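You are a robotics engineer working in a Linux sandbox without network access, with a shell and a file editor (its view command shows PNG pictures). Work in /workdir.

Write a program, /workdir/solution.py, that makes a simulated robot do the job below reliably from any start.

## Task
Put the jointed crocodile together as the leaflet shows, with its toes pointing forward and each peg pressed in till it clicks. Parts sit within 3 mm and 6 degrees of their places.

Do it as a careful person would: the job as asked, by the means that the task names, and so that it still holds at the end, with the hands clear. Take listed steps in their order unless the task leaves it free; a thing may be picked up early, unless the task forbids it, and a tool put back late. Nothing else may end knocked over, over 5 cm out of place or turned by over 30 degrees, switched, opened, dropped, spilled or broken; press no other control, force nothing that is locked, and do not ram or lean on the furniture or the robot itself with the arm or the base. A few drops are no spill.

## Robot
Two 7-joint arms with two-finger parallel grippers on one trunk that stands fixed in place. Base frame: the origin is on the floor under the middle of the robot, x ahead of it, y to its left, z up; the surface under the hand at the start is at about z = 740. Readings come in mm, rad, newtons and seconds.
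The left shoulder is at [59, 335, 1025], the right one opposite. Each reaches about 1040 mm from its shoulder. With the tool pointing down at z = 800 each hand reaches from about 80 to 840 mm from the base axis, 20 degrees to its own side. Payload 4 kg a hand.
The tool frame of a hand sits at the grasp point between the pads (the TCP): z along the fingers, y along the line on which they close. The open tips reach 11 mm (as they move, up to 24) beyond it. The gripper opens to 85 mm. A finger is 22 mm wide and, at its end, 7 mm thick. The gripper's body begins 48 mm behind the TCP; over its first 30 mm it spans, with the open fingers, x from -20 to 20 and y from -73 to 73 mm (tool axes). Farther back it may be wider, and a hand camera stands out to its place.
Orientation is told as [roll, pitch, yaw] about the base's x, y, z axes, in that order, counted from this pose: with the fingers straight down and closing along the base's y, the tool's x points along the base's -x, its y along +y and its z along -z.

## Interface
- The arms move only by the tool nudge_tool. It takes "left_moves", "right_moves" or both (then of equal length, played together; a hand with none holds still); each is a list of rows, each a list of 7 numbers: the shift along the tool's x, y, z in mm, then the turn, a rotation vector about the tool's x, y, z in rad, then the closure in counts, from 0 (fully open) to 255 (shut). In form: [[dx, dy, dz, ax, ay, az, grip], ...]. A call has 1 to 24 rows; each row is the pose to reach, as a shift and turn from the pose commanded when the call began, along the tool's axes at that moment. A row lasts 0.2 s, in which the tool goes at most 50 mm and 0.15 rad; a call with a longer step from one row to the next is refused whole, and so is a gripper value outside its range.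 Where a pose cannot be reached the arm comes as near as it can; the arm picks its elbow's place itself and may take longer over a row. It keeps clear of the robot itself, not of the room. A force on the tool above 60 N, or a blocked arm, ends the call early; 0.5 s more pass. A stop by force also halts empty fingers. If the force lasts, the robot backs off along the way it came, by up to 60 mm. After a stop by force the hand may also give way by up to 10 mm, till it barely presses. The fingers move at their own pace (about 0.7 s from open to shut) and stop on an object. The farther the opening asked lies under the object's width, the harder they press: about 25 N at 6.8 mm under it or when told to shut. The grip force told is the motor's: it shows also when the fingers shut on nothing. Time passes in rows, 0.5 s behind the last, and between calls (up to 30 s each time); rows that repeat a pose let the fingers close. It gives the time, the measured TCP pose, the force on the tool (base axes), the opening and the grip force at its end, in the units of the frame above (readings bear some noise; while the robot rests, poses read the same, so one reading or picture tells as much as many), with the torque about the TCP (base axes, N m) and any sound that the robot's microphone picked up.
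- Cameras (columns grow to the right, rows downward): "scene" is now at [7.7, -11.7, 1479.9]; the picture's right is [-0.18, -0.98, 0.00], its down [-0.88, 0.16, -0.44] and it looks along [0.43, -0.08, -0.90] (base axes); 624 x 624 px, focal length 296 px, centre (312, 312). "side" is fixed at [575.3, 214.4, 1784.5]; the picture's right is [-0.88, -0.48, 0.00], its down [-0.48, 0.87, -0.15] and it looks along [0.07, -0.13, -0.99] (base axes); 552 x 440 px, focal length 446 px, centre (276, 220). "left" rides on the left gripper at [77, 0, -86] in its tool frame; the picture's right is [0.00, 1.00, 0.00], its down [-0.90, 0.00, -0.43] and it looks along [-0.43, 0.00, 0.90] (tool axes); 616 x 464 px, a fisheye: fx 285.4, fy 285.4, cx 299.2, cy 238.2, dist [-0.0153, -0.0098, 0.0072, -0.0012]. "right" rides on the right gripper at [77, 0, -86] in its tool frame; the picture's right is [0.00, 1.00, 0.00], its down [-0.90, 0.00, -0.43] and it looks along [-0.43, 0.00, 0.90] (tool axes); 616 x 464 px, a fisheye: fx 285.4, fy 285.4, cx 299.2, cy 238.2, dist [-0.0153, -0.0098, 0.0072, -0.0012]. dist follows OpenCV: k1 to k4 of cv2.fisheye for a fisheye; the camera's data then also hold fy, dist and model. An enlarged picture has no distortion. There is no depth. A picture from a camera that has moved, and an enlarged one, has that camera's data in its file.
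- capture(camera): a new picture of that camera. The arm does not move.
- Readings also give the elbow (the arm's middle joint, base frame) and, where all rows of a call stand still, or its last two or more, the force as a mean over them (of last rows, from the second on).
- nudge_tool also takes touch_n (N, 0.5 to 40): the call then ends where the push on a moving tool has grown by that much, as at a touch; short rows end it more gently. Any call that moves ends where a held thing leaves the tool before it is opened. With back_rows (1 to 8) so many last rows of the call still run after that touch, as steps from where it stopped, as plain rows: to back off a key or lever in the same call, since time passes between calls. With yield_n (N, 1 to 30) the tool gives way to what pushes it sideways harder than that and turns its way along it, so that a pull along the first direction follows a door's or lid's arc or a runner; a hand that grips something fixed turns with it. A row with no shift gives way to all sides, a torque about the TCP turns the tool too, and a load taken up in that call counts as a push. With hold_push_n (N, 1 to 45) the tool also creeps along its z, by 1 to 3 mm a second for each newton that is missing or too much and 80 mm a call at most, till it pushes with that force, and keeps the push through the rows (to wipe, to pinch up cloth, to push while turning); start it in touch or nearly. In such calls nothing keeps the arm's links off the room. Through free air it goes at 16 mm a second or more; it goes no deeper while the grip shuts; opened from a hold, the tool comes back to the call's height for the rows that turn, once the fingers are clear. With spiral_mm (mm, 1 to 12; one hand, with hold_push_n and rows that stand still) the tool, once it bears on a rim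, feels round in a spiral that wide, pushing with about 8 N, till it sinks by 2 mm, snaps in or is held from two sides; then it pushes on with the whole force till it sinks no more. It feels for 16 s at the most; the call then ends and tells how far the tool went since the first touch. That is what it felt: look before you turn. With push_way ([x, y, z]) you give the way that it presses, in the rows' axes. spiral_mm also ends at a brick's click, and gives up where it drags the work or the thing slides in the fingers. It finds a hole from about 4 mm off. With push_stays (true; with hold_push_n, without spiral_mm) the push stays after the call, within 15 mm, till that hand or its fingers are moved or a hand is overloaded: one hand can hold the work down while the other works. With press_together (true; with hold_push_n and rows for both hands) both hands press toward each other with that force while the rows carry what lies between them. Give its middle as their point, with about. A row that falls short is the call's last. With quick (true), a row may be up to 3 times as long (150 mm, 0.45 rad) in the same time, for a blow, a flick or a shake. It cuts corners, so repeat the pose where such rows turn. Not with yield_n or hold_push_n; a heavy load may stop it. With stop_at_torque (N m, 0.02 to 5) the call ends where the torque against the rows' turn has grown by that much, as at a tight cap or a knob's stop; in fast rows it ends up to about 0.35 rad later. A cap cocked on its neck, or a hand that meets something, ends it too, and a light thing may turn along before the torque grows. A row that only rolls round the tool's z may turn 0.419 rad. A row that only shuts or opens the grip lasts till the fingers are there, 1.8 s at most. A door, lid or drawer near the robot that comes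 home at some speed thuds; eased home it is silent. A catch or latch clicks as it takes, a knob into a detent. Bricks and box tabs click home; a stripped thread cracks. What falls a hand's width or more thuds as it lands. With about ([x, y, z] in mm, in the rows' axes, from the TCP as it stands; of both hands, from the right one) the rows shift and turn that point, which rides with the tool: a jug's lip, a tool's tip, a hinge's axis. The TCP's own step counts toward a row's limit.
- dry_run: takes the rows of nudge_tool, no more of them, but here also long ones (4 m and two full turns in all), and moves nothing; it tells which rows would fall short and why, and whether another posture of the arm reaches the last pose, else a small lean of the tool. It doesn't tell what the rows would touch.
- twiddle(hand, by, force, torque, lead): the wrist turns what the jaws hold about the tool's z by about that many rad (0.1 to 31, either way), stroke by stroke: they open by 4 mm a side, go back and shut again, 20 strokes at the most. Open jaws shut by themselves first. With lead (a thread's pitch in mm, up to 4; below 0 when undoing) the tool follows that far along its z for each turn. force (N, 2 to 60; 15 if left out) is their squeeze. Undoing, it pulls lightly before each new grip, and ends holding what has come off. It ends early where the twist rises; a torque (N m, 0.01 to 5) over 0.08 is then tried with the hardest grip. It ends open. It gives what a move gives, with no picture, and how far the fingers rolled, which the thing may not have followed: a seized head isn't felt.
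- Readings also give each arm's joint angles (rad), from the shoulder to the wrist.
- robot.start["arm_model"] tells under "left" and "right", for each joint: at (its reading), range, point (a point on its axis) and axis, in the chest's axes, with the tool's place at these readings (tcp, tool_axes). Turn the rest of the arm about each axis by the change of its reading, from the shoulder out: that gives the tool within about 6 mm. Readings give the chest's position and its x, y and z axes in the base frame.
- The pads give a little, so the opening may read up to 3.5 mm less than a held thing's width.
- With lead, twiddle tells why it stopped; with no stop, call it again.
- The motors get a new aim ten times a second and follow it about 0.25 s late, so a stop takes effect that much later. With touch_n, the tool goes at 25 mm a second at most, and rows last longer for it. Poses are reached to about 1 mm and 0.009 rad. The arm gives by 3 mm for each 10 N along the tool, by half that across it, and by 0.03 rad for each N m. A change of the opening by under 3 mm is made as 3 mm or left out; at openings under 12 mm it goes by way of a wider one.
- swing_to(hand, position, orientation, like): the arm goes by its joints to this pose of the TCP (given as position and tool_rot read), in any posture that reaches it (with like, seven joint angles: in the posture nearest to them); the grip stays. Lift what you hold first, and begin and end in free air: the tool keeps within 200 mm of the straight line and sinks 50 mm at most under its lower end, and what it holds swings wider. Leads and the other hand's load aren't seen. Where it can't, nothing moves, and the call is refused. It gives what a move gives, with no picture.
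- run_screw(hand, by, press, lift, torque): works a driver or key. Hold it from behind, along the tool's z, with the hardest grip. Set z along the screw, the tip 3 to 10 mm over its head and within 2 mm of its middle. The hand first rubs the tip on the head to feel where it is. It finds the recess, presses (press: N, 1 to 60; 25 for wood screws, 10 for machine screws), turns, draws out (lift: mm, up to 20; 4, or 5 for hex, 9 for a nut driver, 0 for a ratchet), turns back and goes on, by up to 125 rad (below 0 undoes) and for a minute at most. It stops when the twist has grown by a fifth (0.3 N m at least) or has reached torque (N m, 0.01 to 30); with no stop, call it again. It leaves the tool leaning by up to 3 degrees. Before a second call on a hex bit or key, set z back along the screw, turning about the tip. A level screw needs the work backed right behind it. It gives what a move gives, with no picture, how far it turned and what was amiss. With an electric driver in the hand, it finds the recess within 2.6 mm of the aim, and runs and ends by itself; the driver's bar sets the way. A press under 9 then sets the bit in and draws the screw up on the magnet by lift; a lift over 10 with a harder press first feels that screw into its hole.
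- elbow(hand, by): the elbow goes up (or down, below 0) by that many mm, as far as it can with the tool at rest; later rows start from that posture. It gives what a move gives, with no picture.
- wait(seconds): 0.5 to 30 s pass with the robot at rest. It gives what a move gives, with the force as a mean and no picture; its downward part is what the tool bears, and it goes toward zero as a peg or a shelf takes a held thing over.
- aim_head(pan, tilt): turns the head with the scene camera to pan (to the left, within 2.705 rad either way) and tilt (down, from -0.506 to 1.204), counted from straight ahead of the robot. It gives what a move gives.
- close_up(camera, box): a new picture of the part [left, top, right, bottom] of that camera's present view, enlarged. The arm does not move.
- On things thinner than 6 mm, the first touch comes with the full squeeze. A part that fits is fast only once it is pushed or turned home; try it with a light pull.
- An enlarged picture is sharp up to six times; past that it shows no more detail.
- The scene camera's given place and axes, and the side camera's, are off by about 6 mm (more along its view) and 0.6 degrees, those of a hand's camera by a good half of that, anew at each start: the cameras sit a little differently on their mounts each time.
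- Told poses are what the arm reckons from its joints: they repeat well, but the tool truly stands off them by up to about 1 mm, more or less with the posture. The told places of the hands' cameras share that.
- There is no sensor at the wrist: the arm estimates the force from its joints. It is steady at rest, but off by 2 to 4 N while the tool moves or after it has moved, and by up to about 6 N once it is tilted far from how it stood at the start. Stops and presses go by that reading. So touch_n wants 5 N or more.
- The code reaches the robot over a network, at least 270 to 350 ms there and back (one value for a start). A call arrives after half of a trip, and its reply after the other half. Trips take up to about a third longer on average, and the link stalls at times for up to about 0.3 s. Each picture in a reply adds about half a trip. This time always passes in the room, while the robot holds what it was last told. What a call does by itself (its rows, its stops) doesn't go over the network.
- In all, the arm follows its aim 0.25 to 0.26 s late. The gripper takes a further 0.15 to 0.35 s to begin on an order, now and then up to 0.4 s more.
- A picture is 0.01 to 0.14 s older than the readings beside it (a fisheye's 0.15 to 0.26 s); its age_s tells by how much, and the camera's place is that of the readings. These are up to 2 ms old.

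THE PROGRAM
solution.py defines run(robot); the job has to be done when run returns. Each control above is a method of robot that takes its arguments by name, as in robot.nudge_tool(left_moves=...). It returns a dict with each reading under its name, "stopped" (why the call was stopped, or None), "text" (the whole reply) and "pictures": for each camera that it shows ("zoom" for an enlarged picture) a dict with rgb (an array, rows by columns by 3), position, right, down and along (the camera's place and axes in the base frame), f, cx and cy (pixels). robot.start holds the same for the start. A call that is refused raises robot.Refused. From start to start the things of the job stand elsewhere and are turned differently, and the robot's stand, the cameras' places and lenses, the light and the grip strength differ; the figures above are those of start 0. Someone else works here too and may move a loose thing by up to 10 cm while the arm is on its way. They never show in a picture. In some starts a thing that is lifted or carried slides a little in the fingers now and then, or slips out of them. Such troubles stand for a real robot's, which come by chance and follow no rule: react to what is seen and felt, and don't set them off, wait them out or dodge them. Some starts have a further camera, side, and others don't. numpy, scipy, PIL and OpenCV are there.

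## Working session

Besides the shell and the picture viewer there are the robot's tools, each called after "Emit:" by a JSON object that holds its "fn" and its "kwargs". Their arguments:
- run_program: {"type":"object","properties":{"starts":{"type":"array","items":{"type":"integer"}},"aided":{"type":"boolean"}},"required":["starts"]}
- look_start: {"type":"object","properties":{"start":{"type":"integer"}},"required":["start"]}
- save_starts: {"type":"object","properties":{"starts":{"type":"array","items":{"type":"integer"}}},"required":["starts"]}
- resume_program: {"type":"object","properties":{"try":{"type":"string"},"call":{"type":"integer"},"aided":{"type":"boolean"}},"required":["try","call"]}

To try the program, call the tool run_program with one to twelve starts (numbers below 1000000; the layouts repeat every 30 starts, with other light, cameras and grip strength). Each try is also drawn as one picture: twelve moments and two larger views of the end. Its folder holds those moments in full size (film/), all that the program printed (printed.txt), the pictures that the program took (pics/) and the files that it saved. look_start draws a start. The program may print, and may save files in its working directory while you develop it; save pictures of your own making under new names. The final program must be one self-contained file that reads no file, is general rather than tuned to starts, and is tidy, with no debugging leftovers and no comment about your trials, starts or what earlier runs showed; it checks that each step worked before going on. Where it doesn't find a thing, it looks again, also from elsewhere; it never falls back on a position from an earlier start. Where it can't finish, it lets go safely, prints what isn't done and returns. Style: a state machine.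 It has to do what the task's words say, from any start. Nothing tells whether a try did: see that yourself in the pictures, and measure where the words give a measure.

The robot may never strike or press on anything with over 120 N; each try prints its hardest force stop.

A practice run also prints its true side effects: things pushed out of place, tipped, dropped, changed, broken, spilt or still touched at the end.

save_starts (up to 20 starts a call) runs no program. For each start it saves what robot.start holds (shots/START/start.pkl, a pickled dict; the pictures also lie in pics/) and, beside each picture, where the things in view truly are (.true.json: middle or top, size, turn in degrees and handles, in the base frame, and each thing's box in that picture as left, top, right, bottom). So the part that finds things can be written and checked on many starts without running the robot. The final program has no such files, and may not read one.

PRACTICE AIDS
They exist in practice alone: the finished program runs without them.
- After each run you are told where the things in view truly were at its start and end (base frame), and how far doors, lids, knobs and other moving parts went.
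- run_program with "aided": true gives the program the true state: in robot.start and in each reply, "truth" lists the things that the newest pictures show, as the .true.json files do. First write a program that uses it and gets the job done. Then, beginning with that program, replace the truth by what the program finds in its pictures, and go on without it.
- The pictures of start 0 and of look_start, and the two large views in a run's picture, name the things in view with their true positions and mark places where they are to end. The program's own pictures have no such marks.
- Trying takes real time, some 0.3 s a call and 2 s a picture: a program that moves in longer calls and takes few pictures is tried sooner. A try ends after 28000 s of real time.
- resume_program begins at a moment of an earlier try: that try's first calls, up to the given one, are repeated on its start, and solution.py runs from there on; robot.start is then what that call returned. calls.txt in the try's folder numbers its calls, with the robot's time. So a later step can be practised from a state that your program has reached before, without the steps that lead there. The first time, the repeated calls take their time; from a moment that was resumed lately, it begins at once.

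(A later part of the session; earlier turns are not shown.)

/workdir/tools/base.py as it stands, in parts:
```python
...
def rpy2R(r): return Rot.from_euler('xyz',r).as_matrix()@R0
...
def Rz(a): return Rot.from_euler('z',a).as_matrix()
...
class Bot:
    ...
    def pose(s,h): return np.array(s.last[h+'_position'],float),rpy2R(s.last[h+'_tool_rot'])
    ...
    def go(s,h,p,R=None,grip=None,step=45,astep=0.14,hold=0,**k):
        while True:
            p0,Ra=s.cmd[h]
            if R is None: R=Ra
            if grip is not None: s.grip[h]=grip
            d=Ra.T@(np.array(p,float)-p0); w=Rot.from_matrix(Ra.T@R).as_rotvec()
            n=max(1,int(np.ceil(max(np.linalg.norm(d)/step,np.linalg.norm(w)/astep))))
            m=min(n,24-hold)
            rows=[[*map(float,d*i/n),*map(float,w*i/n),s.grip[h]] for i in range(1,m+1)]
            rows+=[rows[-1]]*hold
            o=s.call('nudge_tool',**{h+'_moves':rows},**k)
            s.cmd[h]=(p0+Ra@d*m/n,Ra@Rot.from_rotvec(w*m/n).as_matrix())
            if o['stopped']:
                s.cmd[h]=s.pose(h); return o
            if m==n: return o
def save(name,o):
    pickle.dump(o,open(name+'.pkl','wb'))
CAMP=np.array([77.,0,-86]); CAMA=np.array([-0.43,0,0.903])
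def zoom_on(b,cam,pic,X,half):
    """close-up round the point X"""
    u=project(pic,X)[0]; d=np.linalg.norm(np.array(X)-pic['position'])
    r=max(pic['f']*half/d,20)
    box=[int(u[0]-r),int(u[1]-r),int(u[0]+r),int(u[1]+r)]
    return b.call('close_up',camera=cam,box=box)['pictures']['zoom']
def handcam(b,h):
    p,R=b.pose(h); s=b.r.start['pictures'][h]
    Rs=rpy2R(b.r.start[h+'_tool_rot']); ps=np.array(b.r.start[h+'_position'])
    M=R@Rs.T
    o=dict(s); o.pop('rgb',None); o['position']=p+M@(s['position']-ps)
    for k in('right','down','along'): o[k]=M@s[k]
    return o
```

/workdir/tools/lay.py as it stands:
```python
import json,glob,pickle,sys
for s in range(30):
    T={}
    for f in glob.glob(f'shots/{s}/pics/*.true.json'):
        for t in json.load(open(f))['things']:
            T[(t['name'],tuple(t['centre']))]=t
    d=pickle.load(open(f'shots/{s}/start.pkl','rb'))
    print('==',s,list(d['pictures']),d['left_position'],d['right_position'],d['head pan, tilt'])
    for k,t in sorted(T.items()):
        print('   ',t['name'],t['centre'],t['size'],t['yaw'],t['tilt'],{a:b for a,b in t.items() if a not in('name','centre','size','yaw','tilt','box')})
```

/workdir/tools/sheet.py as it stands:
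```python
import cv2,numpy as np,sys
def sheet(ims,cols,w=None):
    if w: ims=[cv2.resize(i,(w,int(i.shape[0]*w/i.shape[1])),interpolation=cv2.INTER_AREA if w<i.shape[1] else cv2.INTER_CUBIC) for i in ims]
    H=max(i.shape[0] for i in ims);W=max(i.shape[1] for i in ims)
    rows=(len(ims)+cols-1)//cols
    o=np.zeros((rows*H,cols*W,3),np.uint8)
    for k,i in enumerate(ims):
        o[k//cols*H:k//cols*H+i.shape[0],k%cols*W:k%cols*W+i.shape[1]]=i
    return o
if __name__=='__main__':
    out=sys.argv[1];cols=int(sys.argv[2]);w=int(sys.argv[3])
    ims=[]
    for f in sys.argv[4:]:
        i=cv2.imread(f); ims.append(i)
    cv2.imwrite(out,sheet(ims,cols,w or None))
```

View /workdir/view/a.png

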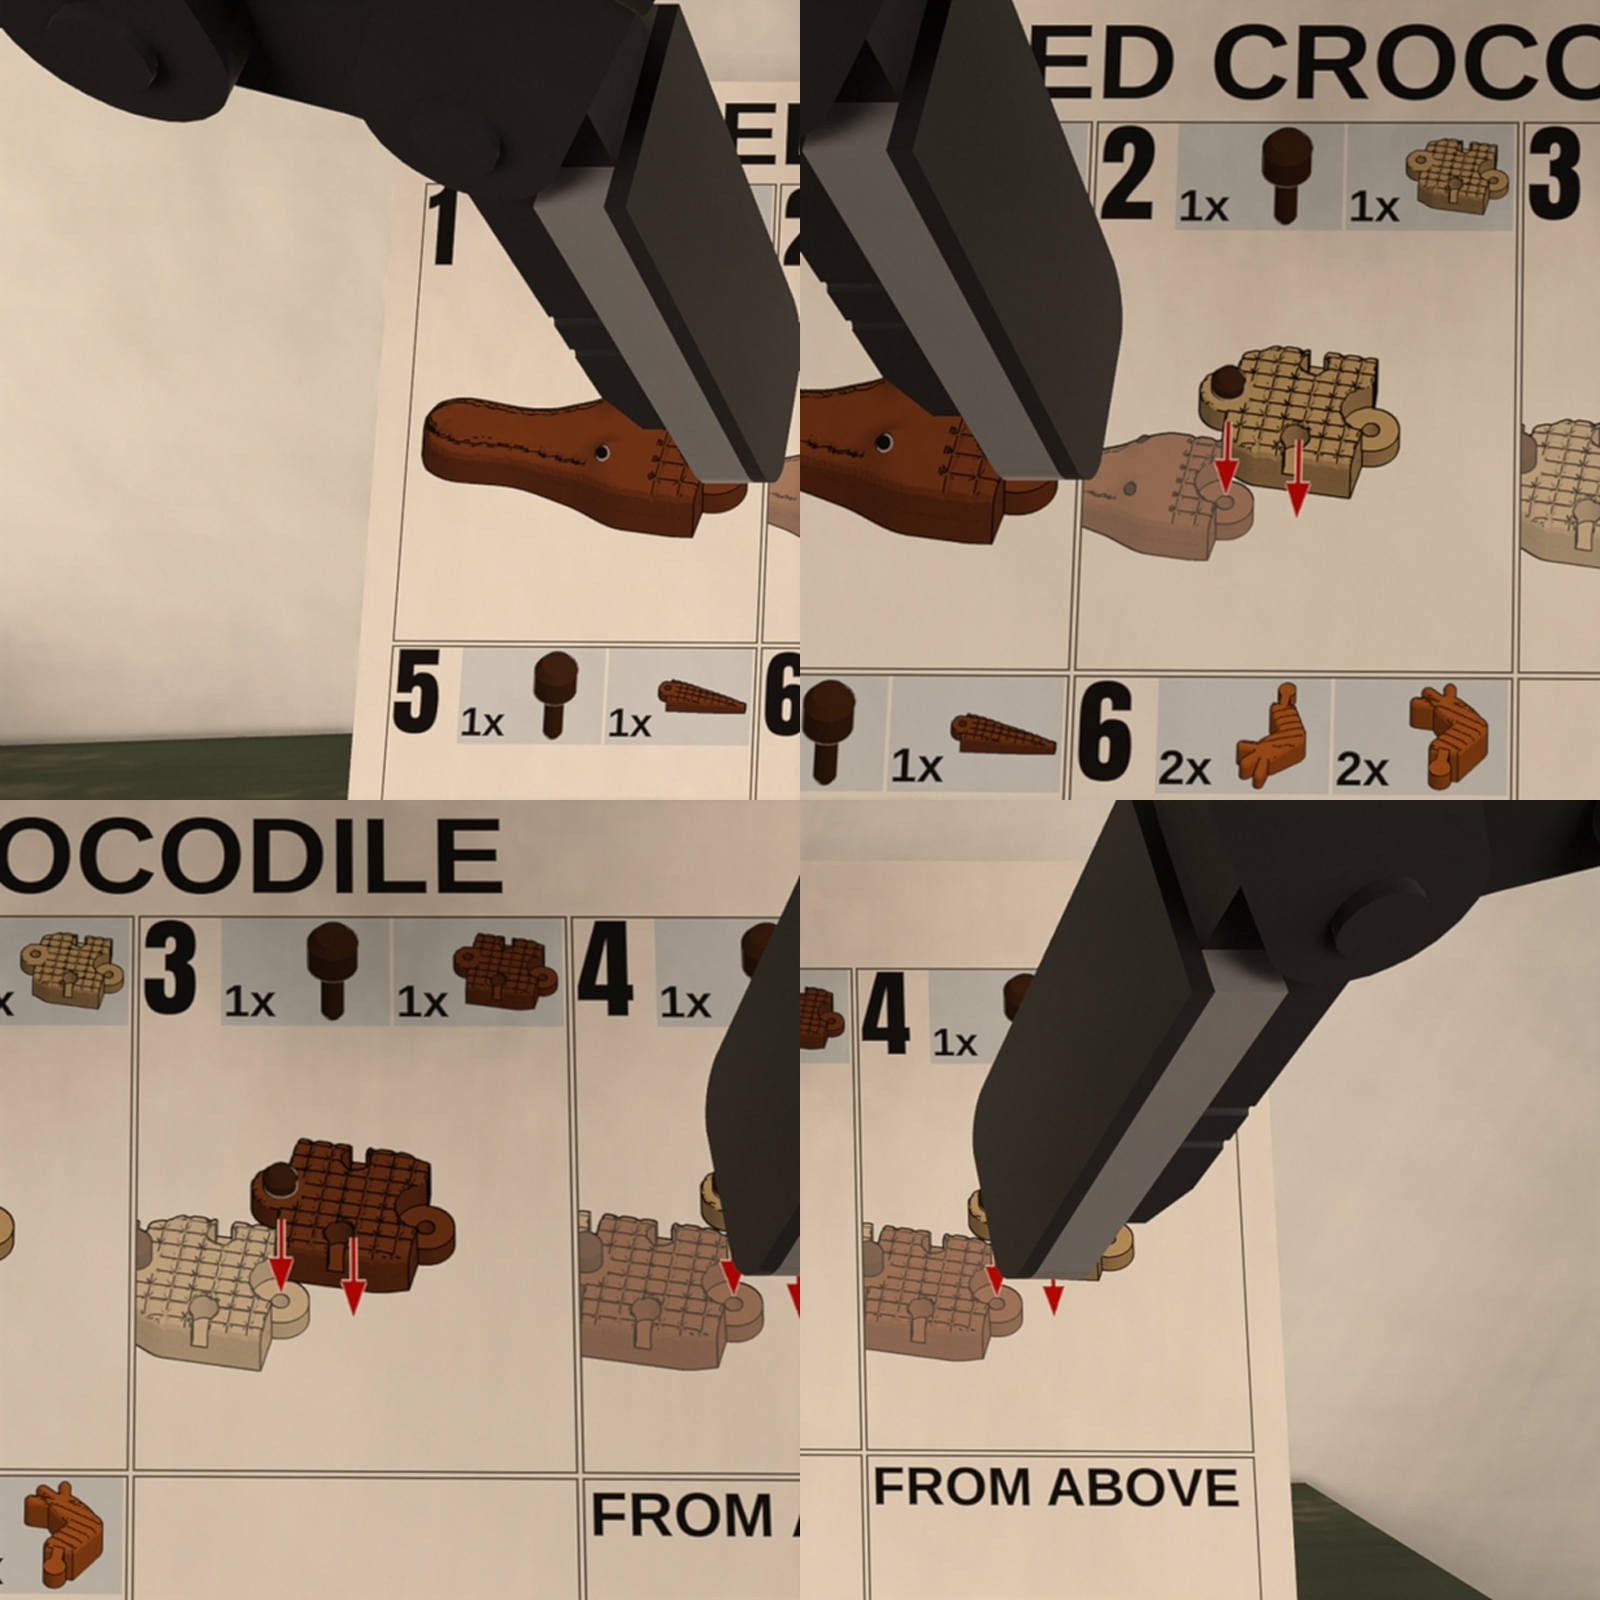

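View /workdir/view/b.png

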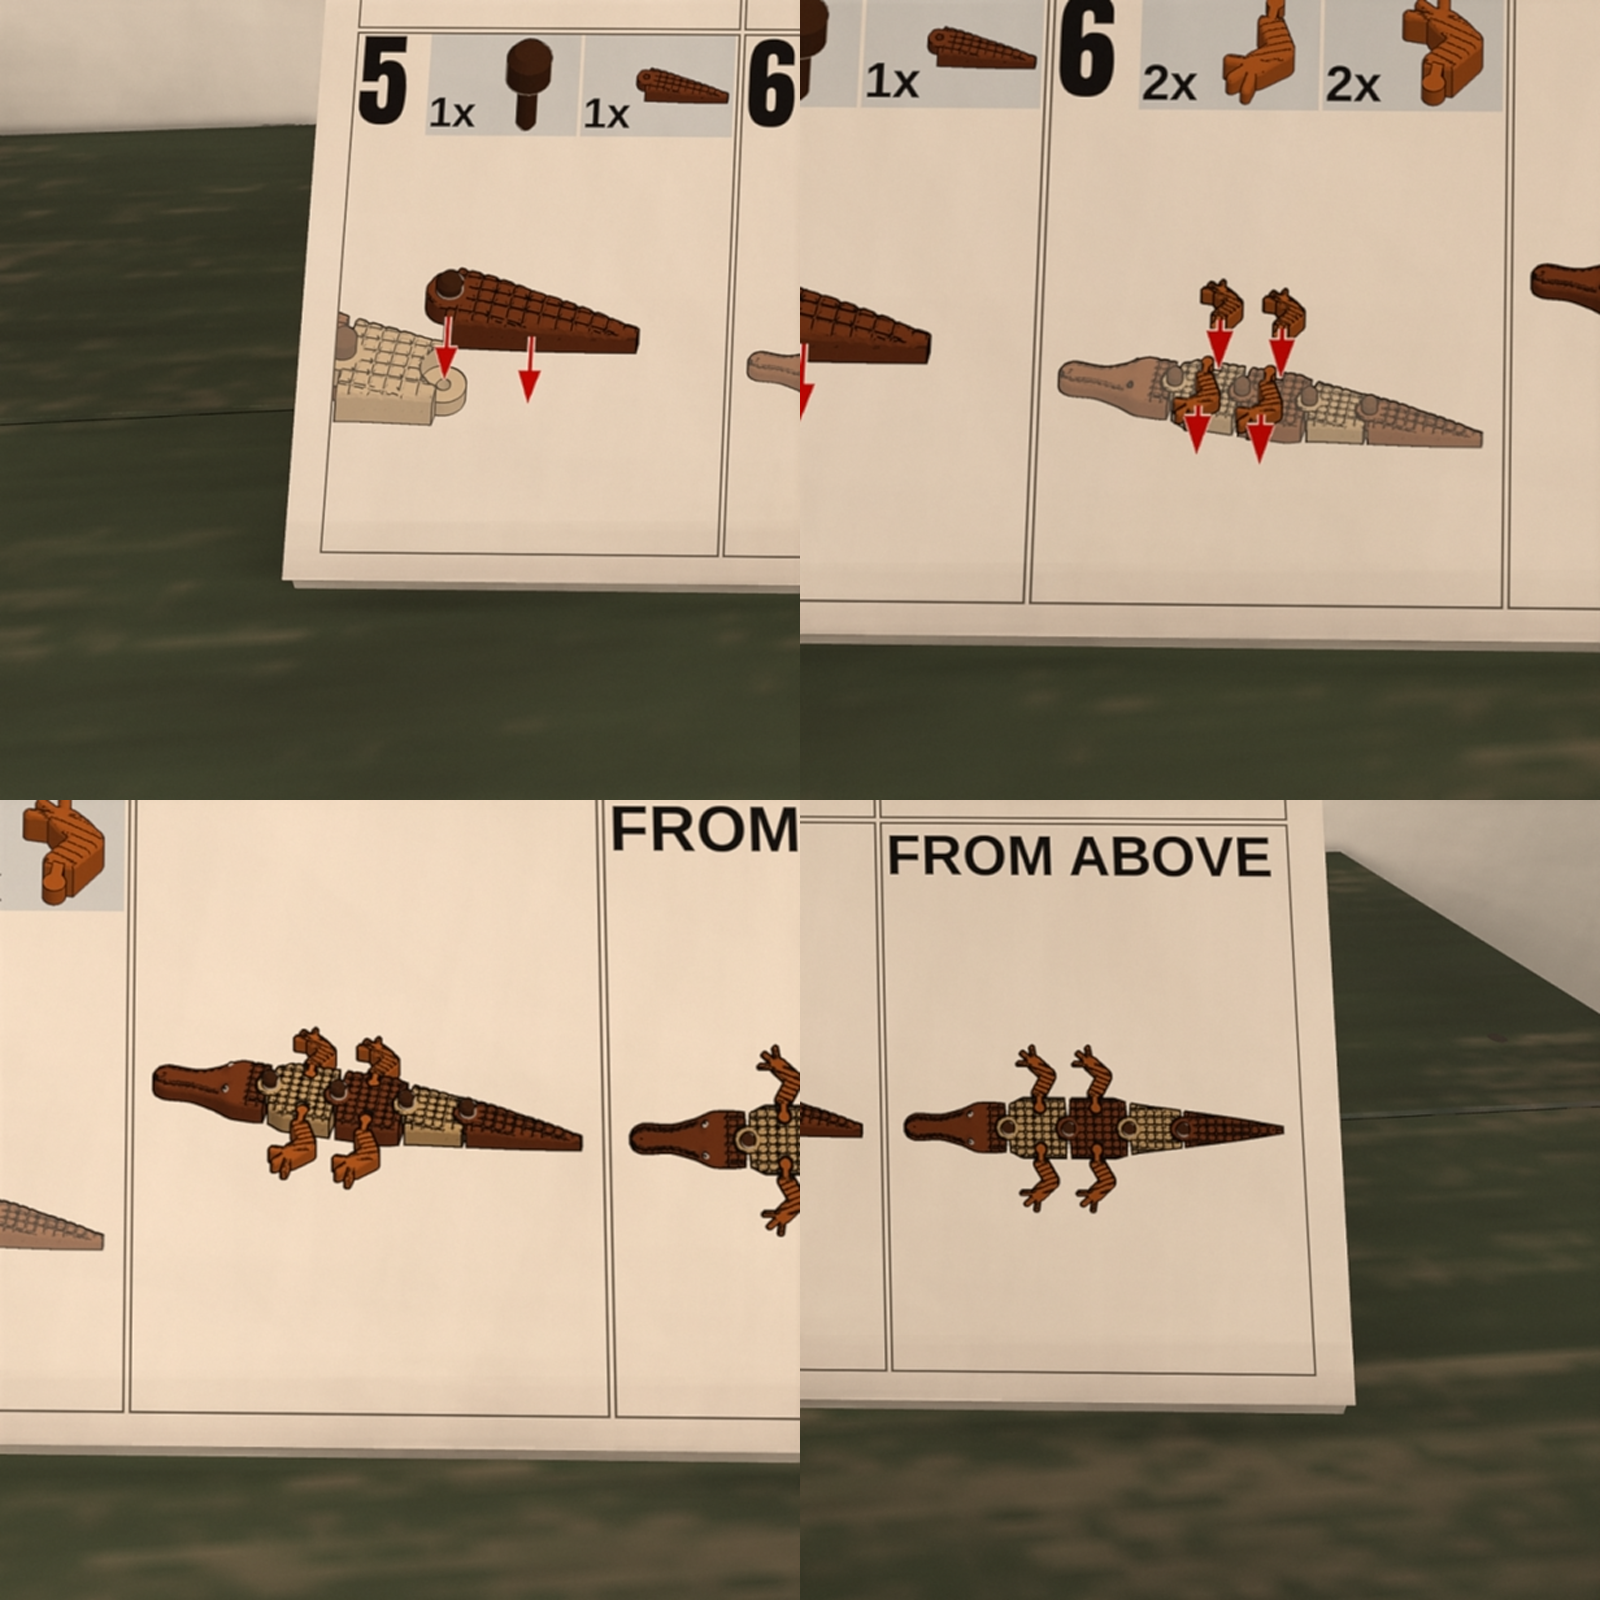

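View /workdir/view/c.png

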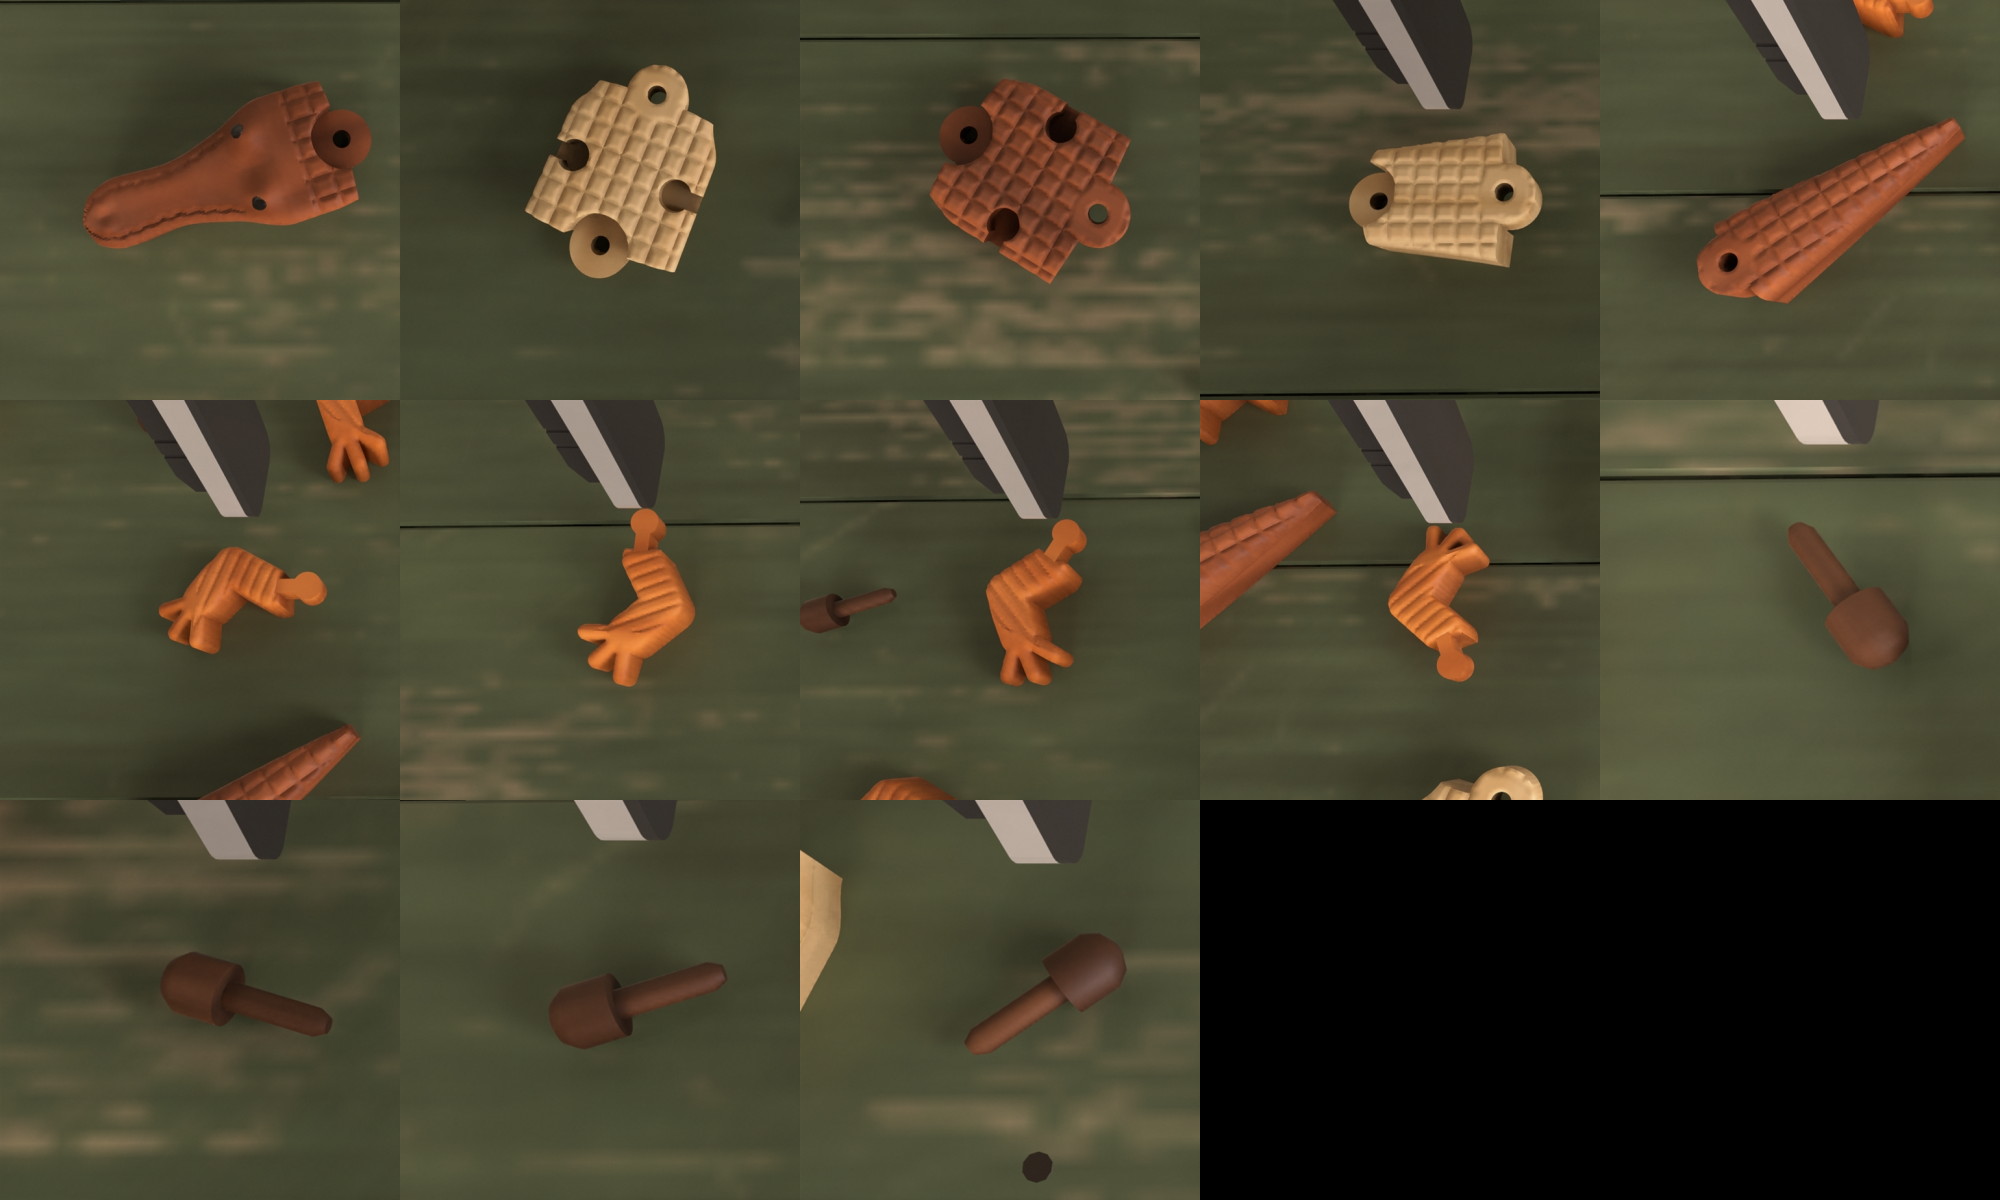

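```bash
cd /workdir
python3 - <<'E'
import json,glob,pickle,numpy as np
far=[]
for s in range(30):
    T={}
    for f in glob.glob(f'shots/{s}/pics/*.true.json'):
        for t in json.load(open(f))['things']:
            T[(t['name'],tuple(t['centre']))]=t
    row=[]
    for (n,c),t in T.items():
        if t['centre'][2]>755 or 'frame' in n: continue
        d=min(np.hypot(c[0]-59,c[1]-335),np.hypot(c[0]-59,c[1]+335))
        if d>700: row.append((n.split()[-1] if 'piece' not in n else n.split()[0],int(d)))
    print(s,len([1 for n,c in T if c[2]<755 and 'frame' not in n]),sorted(row,key=lambda r:-r[1]), [(t['centre'],t['yaw']) for (n,c),t in T.items() if 'leaflet' in n], set(t['tilt'] for t in T.values()))
E
cat tools/base.py > solution.py; cat >> solution.py <<'E'
def run(robot):
    b=Bot(robot)
    o=robot.dry_run(right_moves=[[-500,0,200,0,0,0,0]]); print(o)
    o=robot.dry_run(right_moves=[[0,0,0,0,0,-2.0,0]]); print(o)
    o=robot.dry_run(right_moves=[[0,0,0,0,0,2.0,0],[0,0,0,0,0,4.0,0],[0,0,0,0,0,6.0,0]]); print(o)
    o=robot.dry_run(right_moves=[[0,300,0,0,0,0,0]]); print(o)
    o=b.go('left',[300,600,1000]); 
    def show(o): print([l for l in o['text'].split('\n') if not l.startswith(('left','chest','head'))], o['stopped'])
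    show(b.go('right',[380,279,900]))
    show(b.go('right',[380,-100,900]))
    for y in(-1,-2,-3,-4,-5,-6,-7): show(b.go('right',[450,-100,900],rpy2R([0,0,y])))
    for y in(-5,-3,-1,0,0.5,1,1.5): show(b.go('right',[450,-100,900],rpy2R([0,0,y])))
E
```

```text
0 13 [('leg', 702)] [([879.0, -259.0, 873.0], -146.0)] {0, 90}
1 13 [('leg', 784), ('peg', 783)] [] {0, 90}
2 13 [('leg', 912), ('upper', 824)] [] {0, 90}
3 13 [('leg', 896), ('leg', 773), ('hip', 731), ('upper', 705)] [] {0, 90}
4 13 [('head', 751), ('leg', 719)] [] {0, 90}
5 13 [('upper', 844), ('leg', 702)] [([912.0, -286.0, 873.0], -130.0)] {0, 90}
6 13 [('peg', 758), ('leg', 743), ('leg', 736)] [] {0, 90}
7 13 [('leg', 748)] [] {0, 90}
8 13 [('head', 770)] [([895.0, -115.0, 873.0], -141.0)] {0, 90}
9 13 [('leg', 780), ('upper', 724), ('leg', 702)] [] {0, 90}
10 13 [('leg', 889), ('leg', 833), ('leg', 791), ('peg', 732)] [] {0, 90}
11 13 [('leg', 843), ('leg', 748)] [] {0, 90}
12 13 [('leg', 771)] [] {0, 90}
13 13 [('leg', 847), ('leg', 786)] [([819.0, -225.0, 873.0], -140.0)] {0, 90}
14 13 [('upper', 800), ('head', 722)] [([880.0, -202.0, 873.0], -131.0)] {0, 90}
15 13 [('upper', 829), ('leg', 737), ('leg', 733)] [] {0, 90}
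16 13 [('leg', 790), ('leg', 735)] [] {0, 90}
17 13 [('leg', 810), ('leg', 774), ('head', 731)] [] {0, 90}
18 13 [('upper', 825), ('leg', 804)] [] {0, 90}
19 13 [] [([732.0, -33.0, 873.0], -92.0)] {0, 90}
20 13 [('leg', 830), ('leg', 761), ('upper', 720)] [([833.0, -161.0, 873.0], -128.0)] {0, 90}
21 13 [('leg', 753)] [] {0, 90}
22 13 [('leg', 871), ('hip', 763), ('leg', 731)] [([887.0, -283.0, 873.0], -150.0)] {0, 90}
23 13 [] [([896.0, -200.0, 873.0], -139.0)] {0, 90}
24 13 [('leg', 771), ('upper', 734), ('leg', 728)] [] {0, 90}
25 13 [] [([849.0, 124.0, 873.0], -95.0)] {0, 90}
26 13 [('leg', 806), ('leg', 732)] [([894.0, -189.0, 873.0], -122.0)] {0, 90}
27 13 [('leg', 724), ('leg', 701)] [([808.0, -210.0, 873.0], -142.0)] {0, 90}
28 13 [('upper', 749), ('leg', 723)] [] {0, 90}
29 13 [('leg', 857), ('leg', 810), ('leg', 729), ('upper', 726), ('peg', 713)] [] {0, 90}
```

Emit:
{"fn": "run_program", "kwargs": {"starts": [25]}}

```text
start 25: the program ran to its end; ended at 48 s after 21 calls; force stops 0; side effects: none; picture: runs/006_start25/film.png
truly, at the start (base frame, mm): crocodile head middle [378.0, 279.0, 752.0], turned -72.0 degrees; chest piece middle [334.0, -164.0, 752.0], turned 159.0 degrees; hip piece middle [394.0, 103.0, 752.0], turned 60.0 degrees; upper tail piece middle [518.0, 241.0, 752.0], turned 90.0 degrees; tail tip middle [443.0, -51.0, 752.0], turned -54.0 degrees; right leg middle [521.0, -51.0, 750.0], turned 0.0 degrees; left leg middle [616.0, 89.0, 750.0], turned -93.0 degrees; right leg middle [602.0, -93.0, 750.0], turned 61.0 degrees; left leg middle [431.0, -146.0, 750.0], turned 111.0 degrees; hinge peg middle [621.0, -169.0, 746.0], turned 38.0 degrees; hinge peg middle [316.0, 19.0, 746.0], turned -107.0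 degrees; hinge peg middle [602.0, -18.0, 746.0], turned -73.0 degrees; hinge peg middle [322.0, -241.0, 746.0], turned 126.0 degrees; jointed crocodile leaflet middle [849.0, 124.0, 873.0], turned -95.0 degrees; top frame middle [649.0, 565.0, 747.0], turned -87.0 degrees
truly, at the end (base frame, mm): crocodile head middle [378.0, 279.0, 752.0], turned -72.0 degrees; chest piece middle [334.0, -164.0, 752.0], turned 159.0 degrees; hip piece middle [394.0, 103.0, 752.0], turned 60.0 degrees; upper tail piece middle [518.0, 241.0, 752.0], turned 90.0 degrees; tail tip middle [443.0, -51.0, 752.0], turned -54.0 degrees; right leg middle [521.0, -51.0, 750.0], turned 0.0 degrees; left leg middle [616.0, 89.0, 750.0], turned -93.0 degrees; right leg middle [602.0, -93.0, 750.0], turned 61.0 degrees; left leg middle [431.0, -146.0, 750.0], turned 111.0 degrees; hinge peg middle [621.0, -169.0, 746.0], turned 38.0 degrees; hinge peg middle [316.0, 19.0, 746.0], turned -107.0 degrees; hinge peg middle [602.0, -18.0, 746.0], turned -73.0 degrees; hinge peg middle [322.0, -241.0, 746.0], turned 126.0 degrees; pierced panel middle [581.0, 710.0, 797.0], turned -90.0 degrees; pierced panel middle [633.0, 710.0, 797.0], turned -90.0 degrees; top frame middle [649.0, 565.0, 747.0], turned -87.0 degrees
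, 'right_moment: [0.24, 0.21, -0.06]', 'right_finger_gap: 85.2', 'right_gripper_force: 0.1', 'right_joint angles: [1.267, 0.791, 1.267, 1.742, -0.799, 1.237, 0.543]', 'right_elbow: [160.1, -43.9, 1316.9]', "right joints allow a turn about the tool's z of: [3.84, -4.189]"] None
['t: 39.7', 'right_position: [449.9, -101.5, 900.0]', 'right_tool_rot: [0.003, 0.0, -0.808]', 'right_contact_force: [0.6, 1.0, -0.3]', 'right_moment: [-0.09, 0.45, 0.11]', 'right_finger_gap: 85.2', 'right_gripper_force: 0.0', 'right_joint angles: [1.028, 0.569, 0.757, 1.737, -0.454, 1.016, 2.229]', 'right_elbow: [185.0, -136.2, 1377.0]', "right joints allow a turn about the tool's z of: [5.934, -2.269]"] None
['t: 42.3', 'right_position: [449.9, -101.3, 899.7]', 'right_tool_rot: [0.002, -0.001, 0.188]', 'right_contact_force: [0.6, -1.1, -0.2]', 'right_moment: [0.27, 0.44, -0.08]', 'right_finger_gap: 85.2', 'right_gripper_force: 0.0', 'right_joint angles: [0.775, 0.501, 0.363, 1.726, -0.213, 0.949, 3.002]', 'right_elbow: [210.2, -191.2, 1393.0]', "right joints allow a turn about the tool's z of: [6.283, -1.222]"] None
['t: 44.0', 'right_position: [449.9, -101.1, 899.7]', 'right_tool_rot: [-0.003, -0.004, 0.686]', 'right_contact_force: [-0.1, 0.1, -1.0]', 'right_moment: [0.12, 0.19, 0.13]', 'right_finger_gap: 85.2', 'right_gripper_force: 0.0', 'right_joint angles: [0.236, 0.536, -0.44, 1.705, 0.274, 0.958, 3.049]', 'right_elbow: [268.0, -286.0, 1388.0]', "right joints allow a turn about the tool's z of: [6.283, -0.698]"] None
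['t: 45.9', 'right_position: [449.7, -101.4, 899.9]', 'right_tool_rot: [0.0, -0.002, 1.19]', 'right_contact_force: [0.4, 0.6, -1.3]', 'right_moment: [0.0, 0.36, 0.23]', 'right_finger_gap: 85.2', 'right_gripper_force: 0.0', 'right_joint angles: [-0.157, 0.846, -1.227, 1.689, 0.843, 1.234, 3.06]', 'right_elbow: [366.2, -388.0, 1308.1]', "right joints allow a turn about the tool's z of: [6.283, -0.175]"] None
['t: 47.8', 'right_position: [448.2, -101.3, 899.8]', 'right_tool_rot: [-0.002, -0.002, 1.594]', 'right_contact_force: [-0.4, 0.7, -0.5]', 'right_moment: [-0.08, 0.38, 0.07]', 'right_finger_gap: 85.2', 'right_gripper_force: 0.1', 'right_joint angles: [-0.075, 1.503, -2.065, 1.698, 1.431, 2.049, 3.063]', 'right_elbow: [477.1, -375.9, 1059.1]', 'right hand out of reach, approached as far as the arm can: row 4 (row 4: joint 6, 7 at its end (1 is at the shoulder); short by 1.0 mm and 0.105 rad)', "right joints allow a turn about the tool's z of: [6.283, 0.0]"] None
```

```bash
cd /workdir; cat $(ls -d runs/*|tail -1)/printed.txt | cut -c1-900
```

```text
{'stopped': None, 'text': 'right hand would fall short: row 1 (row 1: joint 4 at its end (1 is at the shoulder); short by 301.0 mm and 0.0 rad; no clear posture reaches the last pose from here)', 'right hand would fall short': 'row 1 (row 1: joint 4 at its end (1 is at the shoulder); short by 301.0 mm and 0.0 rad; no clear posture reaches the last pose from here)', 'pictures': {}}
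{'stopped': None, 'text': 'right hand would fall short: row 1 (row 1: joint 6, 7 at its end (1 is at the shoulder); short by 2.0 mm and 0.768 rad; another posture of the arm reaches the last pose)', 'right hand would fall short': 'row 1 (row 1: joint 6, 7 at its end (1 is at the shoulder); short by 2.0 mm and 0.768 rad; another posture of the arm reaches the last pose)', 'pictures': {}}
{'stopped': None, 'text': 'every row is in reach', 'every row is in reach': '', 'pictures': {}}
{'stopped': None, 'text': 'right hand would fall short: row 1 (row 1: the arm would meet the other arm; short by 14.0 mm and 0.0 rad; no clear posture reaches the last pose from here; it does with the tool turned by [0.262, 0.0, 0.0] rad about the base axes)', 'right hand would fall short': 'row 1 (row 1: the arm would meet the other arm; short by 14.0 mm and 0.0 rad; no clear posture reaches the last pose from here; it does with the tool turned by [0.262, 0.0, 0.0] rad about the base axes)', 'pictures': {}}
['t: 7.8', 'right_position: [380.9, 278.4, 899.8]', 'right_tool_rot: [-0.005, -0.002, 0.0]', 'right_contact_force: [0.5, 0.0, -1.1]', 'right_moment: [0.22, 0.28, 0.04]', 'right_finger_gap: 85.2', 'right_gripper_force: 0.2', 'right_joint angles: [0.988, 1.134, -0.496, 0.482, 0.449, 1.58, 1.932]', 'right_elbow: [275.1, -16.1, 1205.1]', "right joints allow a turn about the tool's z of: [5.236, -1.222]"] None
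['t: 10.8', 'right_position: [380.3, -100.3, 899.7]', 'right_tool_rot: [0.0, -0.002, 0.001]', 'right_contact_force: [-0.5, 1.4, 0.0]', 'right_moment: [-0.08, 0.11, 0.0]', 'right_finger_gap: 85.2', 'right_gripper_force: 0.0', 'right_joint angles: [0.168, 0.461, -0.625, 1.888, 0.34, 0.899, 2.185]', 'right_elbow: [242.0, -306.0, 1402.9]', "right joints allow a turn about the tool's z of: [6.283, -1.745]"] None
['t: 13.2', 'right_position: [449.9, -100.3, 899.3]', 'right_tool_rot: [-0.005, -0.002, -1.0]', 'right_contact_force: [-0.9, 1.2, -0.2]', 'right_moment: [-0.22, 0.03, 0.21]', 'right_finger_gap: 85.2', 'right_gripper_force: 0.1', 'right_joint angles: [0.3, 0.527, -0.344, 1.698, 0.211, 0.958, 1.419]', 'right_elbow: [262.0, -274.2, 1389.9]', "right joints allow a turn about the tool's z of: [5.585, -2.443]"] None
['t: 15.6', 'right_position: [450.2, -100.4, 900.3]', 'right_tool_rot: [0.002, 0.002, -2.002]', 'right_contact_force: [-0.8, 0.5, -1.3]', 'right_moment: [0.02, 0.14, 0.2]', 'right_finger_gap: 85.2', 'right_gripper_force: 0.0', 'right_joint angles: [0.463, 0.496, -0.096, 1.709, 0.058, 0.935, 0.559]', 'right_elbow: [241.1, -245.9, 1394.8]', "right joints allow a turn about the tool's z of: [4.712, -3.491]"] None
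['t: 18.1', 'right_position: [450.0, -100.3, 899.9]', 'right_tool_rot: [-0.006, 0.0, -3.004]', 'right_contact_force: [0.3, 1.4, 0.4]', 'right_moment: [0.01, 0.5, 0.09]', 'right_finger_gap: 85.2', 'right_gripper_force: 0.0', 'right_joint angles: [0.653, 0.492, 0.182, 1.719, -0.112, 0.939, -0.288]', 'right_elbow: [222.0, -212.9, 1395.1]', "right joints allow a turn about the tool's z of: [3.665, -4.363]"] None
['t: 20.5', 'right_position: [450.5, -100.2, 899.4]', 'right_tool_rot: [-0.002, -0.003, 2.281]', 'right_contact_force: [-0.2, 0.4, 0.5]', 'right_moment: [-0.03, 0.32, 0.24]', 'right_finger_gap: 85.2', 'right_gripper_force: 0.1', 'right_joint angles: [0.819, 0.511, 0.429, 1.724, -0.255, 0.96, -1.152]', 'right_elbow: [207.0, -182.1, 1390.1]', "right joints allow a turn about the tool's z of: [2.618, -5.411]"] None
['t: 22.9', 'right_position: [450.2, -100.3, 899.5]', 'right_tool_rot: [-0.004, 0.0, 1.281]', 'right_contact_force: [0.1, 1.4, -0.4]', 'right_moment: [-0.09, 0.31, 0.03]', 'right_finger_gap: 85.2', 'right_gripper_force: 0.1', 'right_joint angles: [0.988, 0.555, 0.686, 1.731, -0.405, 1.0, -2.014]', 'right_elbow: [190.0, -146.2, 1379.9]', "right joints allow a turn about the tool's z of: [1.745, -6.283]"] None
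['t: 25.4', 'right_position: [449.9, -100.2, 899.5]', 'right_tool_rot: [-0.005, 0.0, 0.281]', 'right_contact_force: [-1.1, 1.0, 0.2]', 'right_moment: [-0.08, 0.12, 0.17]', 'right_finger_gap: 85.2', 'right_gripper_force: 0.2', 'right_joint angles: [1.145, 0.641, 0.963, 1.735, -0.583, 1.082, -2.85]', 'right_elbow: [173.0, -101.0, 1359.1]', "right joints allow a turn about the tool's z of: [0.698, -6.283]"] None
['t: 28.1', 'right_position: [449.4, -101.4, 899.6]', 'right_tool_rot: [0.002, 0.002, -0.527]', 'right_contact_force: [-0.3, 0.8, -0.8]', 'right_moment: [0.22, 0.18, 0.18]', 'right_finger_gap: 85.2', 'right_gripper_force: 0.1', 'right_joint angles: [1.222, 1.45, 2.084, 1.744, -1.342, 2.051, -3.06]', 'right_elbow: [217.1, 57.9, 1069.9]', 'right hand out of reach, approached as far as the arm can: row 7 (row 7: joint 6, 7 at its end (1 is at the shoulder); short by 1.0 mm and 0.07 rad)', "right joints allow a turn about the tool's z of: [0.0, -6.283]"] None
['t: 31.9', 'right_position: [449.6, -100.9, 899.8]', 'right_tool_rot: [-0.005, -0.003, 1.477]', 'right_contact_force: [-0.6, 0.7, -0.5]', 'right_moment: [0.06, 0.44, 0.17]', 'right_finger_gap: 85.2', 'right_gripper_force: 0.0', 'right_joint angles: [1.326, 1.059, 1.634, 1.751, -1.061, 1.534, -1.232]', 'right_elbow: [160.8, 26.0, 1225.1]', "right joints allow a turn about the tool's z of: [1.92, -6.283]"] None
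['t: 35.8', 'right_position: [449.5, -101.1, 899.3]', 'right_tool_rot: [0.002, -0.002, -2.808]', 'right_contact_force: [-0.3, -0.7, -1.0]', 'right_moment: [0.24, 0.21, -0.06]', 'right_finger_gap: 85.2', 'right_gripper_force: 0.1', 'right_joint angles: [1.267, 0.791, 1.267, 1.742, -0.799, 1.237, 0.543]', 'right_elbow: [160.1, -43.9, 1316.9]', "right joints allow a turn about the tool's z of: [3.84, -4.189]"] None
['t: 39.7', 'right_position: [449.9, -101.5, 900.0]', 'right_tool_rot: [0.003, 0.0, -0.808]', 'right_contact_force: [0.6, 1.0, -0.3]', 'right_moment: [-0.09, 0.45, 0.11]', 'right_finger_gap: 85.2', 'right_gripper_force: 0.0', 'right_joint angles: [1.028, 0.569, 0.757, 1.737, -0.454, 1.016, 2.229]', 'right_elbow: [185.0, -136.2, 1377.0]', "right joints allow a turn about the tool's z of: [5.934, -2.269]"] None
['t: 42.3', 'right_position: [449.9, -101.3, 899.7]', 'right_tool_rot: [0.002, -0.001, 0.188]', 'right_contact_force: [0.6, -1.1, -0.2]', 'right_moment: [0.27, 0.44, -0.08]', 'right_finger_gap: 85.2', 'right_gripper_force: 0.0', 'right_joint angles: [0.775, 0.501, 0.363, 1.726, -0.213, 0.949, 3.002]', 'right_elbow: [210.2, -191.2, 1393.0]', "right joints allow a turn about the tool's z of: [6.283, -1.222]"] None
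['t: 44.0', 'right_position: [449.9, -101.1, 899.7]', 'right_tool_rot: [-0.003, -0.004, 0.686]', 'right_contact_force: [-0.1, 0.1, -1.0]', 'right_moment: [0.12, 0.19, 0.13]', 'right_finger_gap: 85.2', 'right_gripper_force: 0.0', 'right_joint angles: [0.236, 0.536, -0.44, 1.705, 0.274, 0.958, 3.049]', 'right_elbow: [268.0, -286.0, 1388.0]', "right joints allow a turn about the tool's z of: [6.283, -0.698]"] None
['t: 45.9', 'right_position: [449.7, -101.4, 899.9]', 'right_tool_rot: [0.0, -0.002, 1.19]', 'right_contact_force: [0.4, 0.6, -1.3]', 'right_moment: [0.0, 0.36, 0.23]', 'right_finger_gap: 85.2', 'right_gripper_force: 0.0', 'right_joint angles: [-0.157, 0.846, -1.227, 1.689, 0.843, 1.234, 3.06]', 'right_elbow: [366.2, -388.0, 1308.1]', "right joints allow a turn about the tool's z of: [6.283, -0.175]"] None
['t: 47.8', 'right_position: [448.2, -101.3, 899.8]', 'right_tool_rot: [-0.002, -0.002, 1.594]', 'right_contact_force: [-0.4, 0.7, -0.5]', 'right_moment: [-0.08, 0.38, 0.07]', 'right_finger_gap: 85.2', 'right_gripper_force: 0.1', 'right_joint angles: [-0.075, 1.503, -2.065, 1.698, 1.431, 2.049, 3.063]', 'right_elbow: [477.1, -375.9, 1059.1]', 'right hand out of reach, approached as far as the arm can: row 4 (row 4: joint 6, 7 at its end (1 is at the shoulder); short by 1.0 mm and 0.105 rad)', "right joints allow a turn about the tool's z of: [6.283, 0.0]"] None
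```

```bash
cd /workdir; python3 - <<'E'
s=open('tools/base.py').read()
s=s.replace("""            if o['stopped']:
""","""            if o['stopped'] or 'out of reach' in o['text']:
                print('SHORT',h,np.round(p),o['stopped'],[l for l in o['text'].split('\\n') if 'out of reach' in l])
""")
s=s.replace("""        while True:
            p0,Ra""","""        if np.linalg.norm(s.cmd[h][0]-s.pose(h)[0])>2: s.cmd[h]=s.pose(h)
        while True:
            p0,Ra""")
open('tools/base.py','w').write(s)
E
cat tools/base.py > solution.py; cat >> solution.py <<'E'
def run(robot):
    b=Bot(robot); out=[]
    T=robot.start['truth']
    def near(x,y): return min(T,key=lambda t:np.hypot(t['centre'][0]-x,t['centre'][1]-y))
    def view(h,t,yaw,tilt,off,dist):
        X=np.array(t['centre']); R=Rz(yaw)@rpy2R([0,-tilt,0])
        d=R@np.array([-np.sin(off),0,np.cos(off)])
        b.go(h,X-d*dist-R@CAMP,R,hold=2)
        z=zoom_on(b,h,handcam(b,h),X,{'hinge peg':26,'left leg':42,'right leg':42}.get(t['name'],62))
        z['rgb']=cv2.imencode('.png',z['rgb'])[1]
        out.append(dict(h=h,t=t,pic=z,pose=b.pose(h),yaw=yaw,tilt=tilt,off=off,q=b.last[h+'_joint angles']))
    for h,sg,items in(('right',-1,[(334,-164),(443,-51),(521,-51),(431,-146),(322,-241)]),('left',1,[(378,279),(394,103),(518,241)])):
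        o='left' if h=='right' else 'right'
        b.go(o,[300,-sg*600,1000],rpy2R([0,0,0]))
        for it in items:
            t=near(*it); X=np.array(t['centre'])
            b.go(h,X+[0,0,120],rpy2R([0,0,0]))
            view(h,t,0,-0.26,0.26,200)
            for k in range(8): view(h,t,sg*k*np.pi/4,0,0.66,190)
            for k in range(7,-1,-1): view(h,t,sg*(k-0.5)*np.pi/4 if k else 0,0,0.3,190)
            az=np.arctan2(X[1]-sg*335,X[0]-59)
            for a in(-0.8,0,0.8):
                b.go(h,X+[-30,0,120],Rz(az+a)@rpy2R([0,-0.4,0]))
                view(h,t,az+a,0.6,0.5,230)
                b.go(h,X+[-30,0,120],Rz(az+a)@rpy2R([0,-0.4,0]))
            b.go(h,X+[0,0,120],rpy2R([0,0,0]))
    st={k:{a:v for a,v in p.items() if a!='rgb'} for k,p in robot.start['pictures'].items()}
    save('orbit',dict(views=out,start={k:v for k,v in robot.start.items() if k!='pictures'},cams=st))
E
```

```text
(no output)
```

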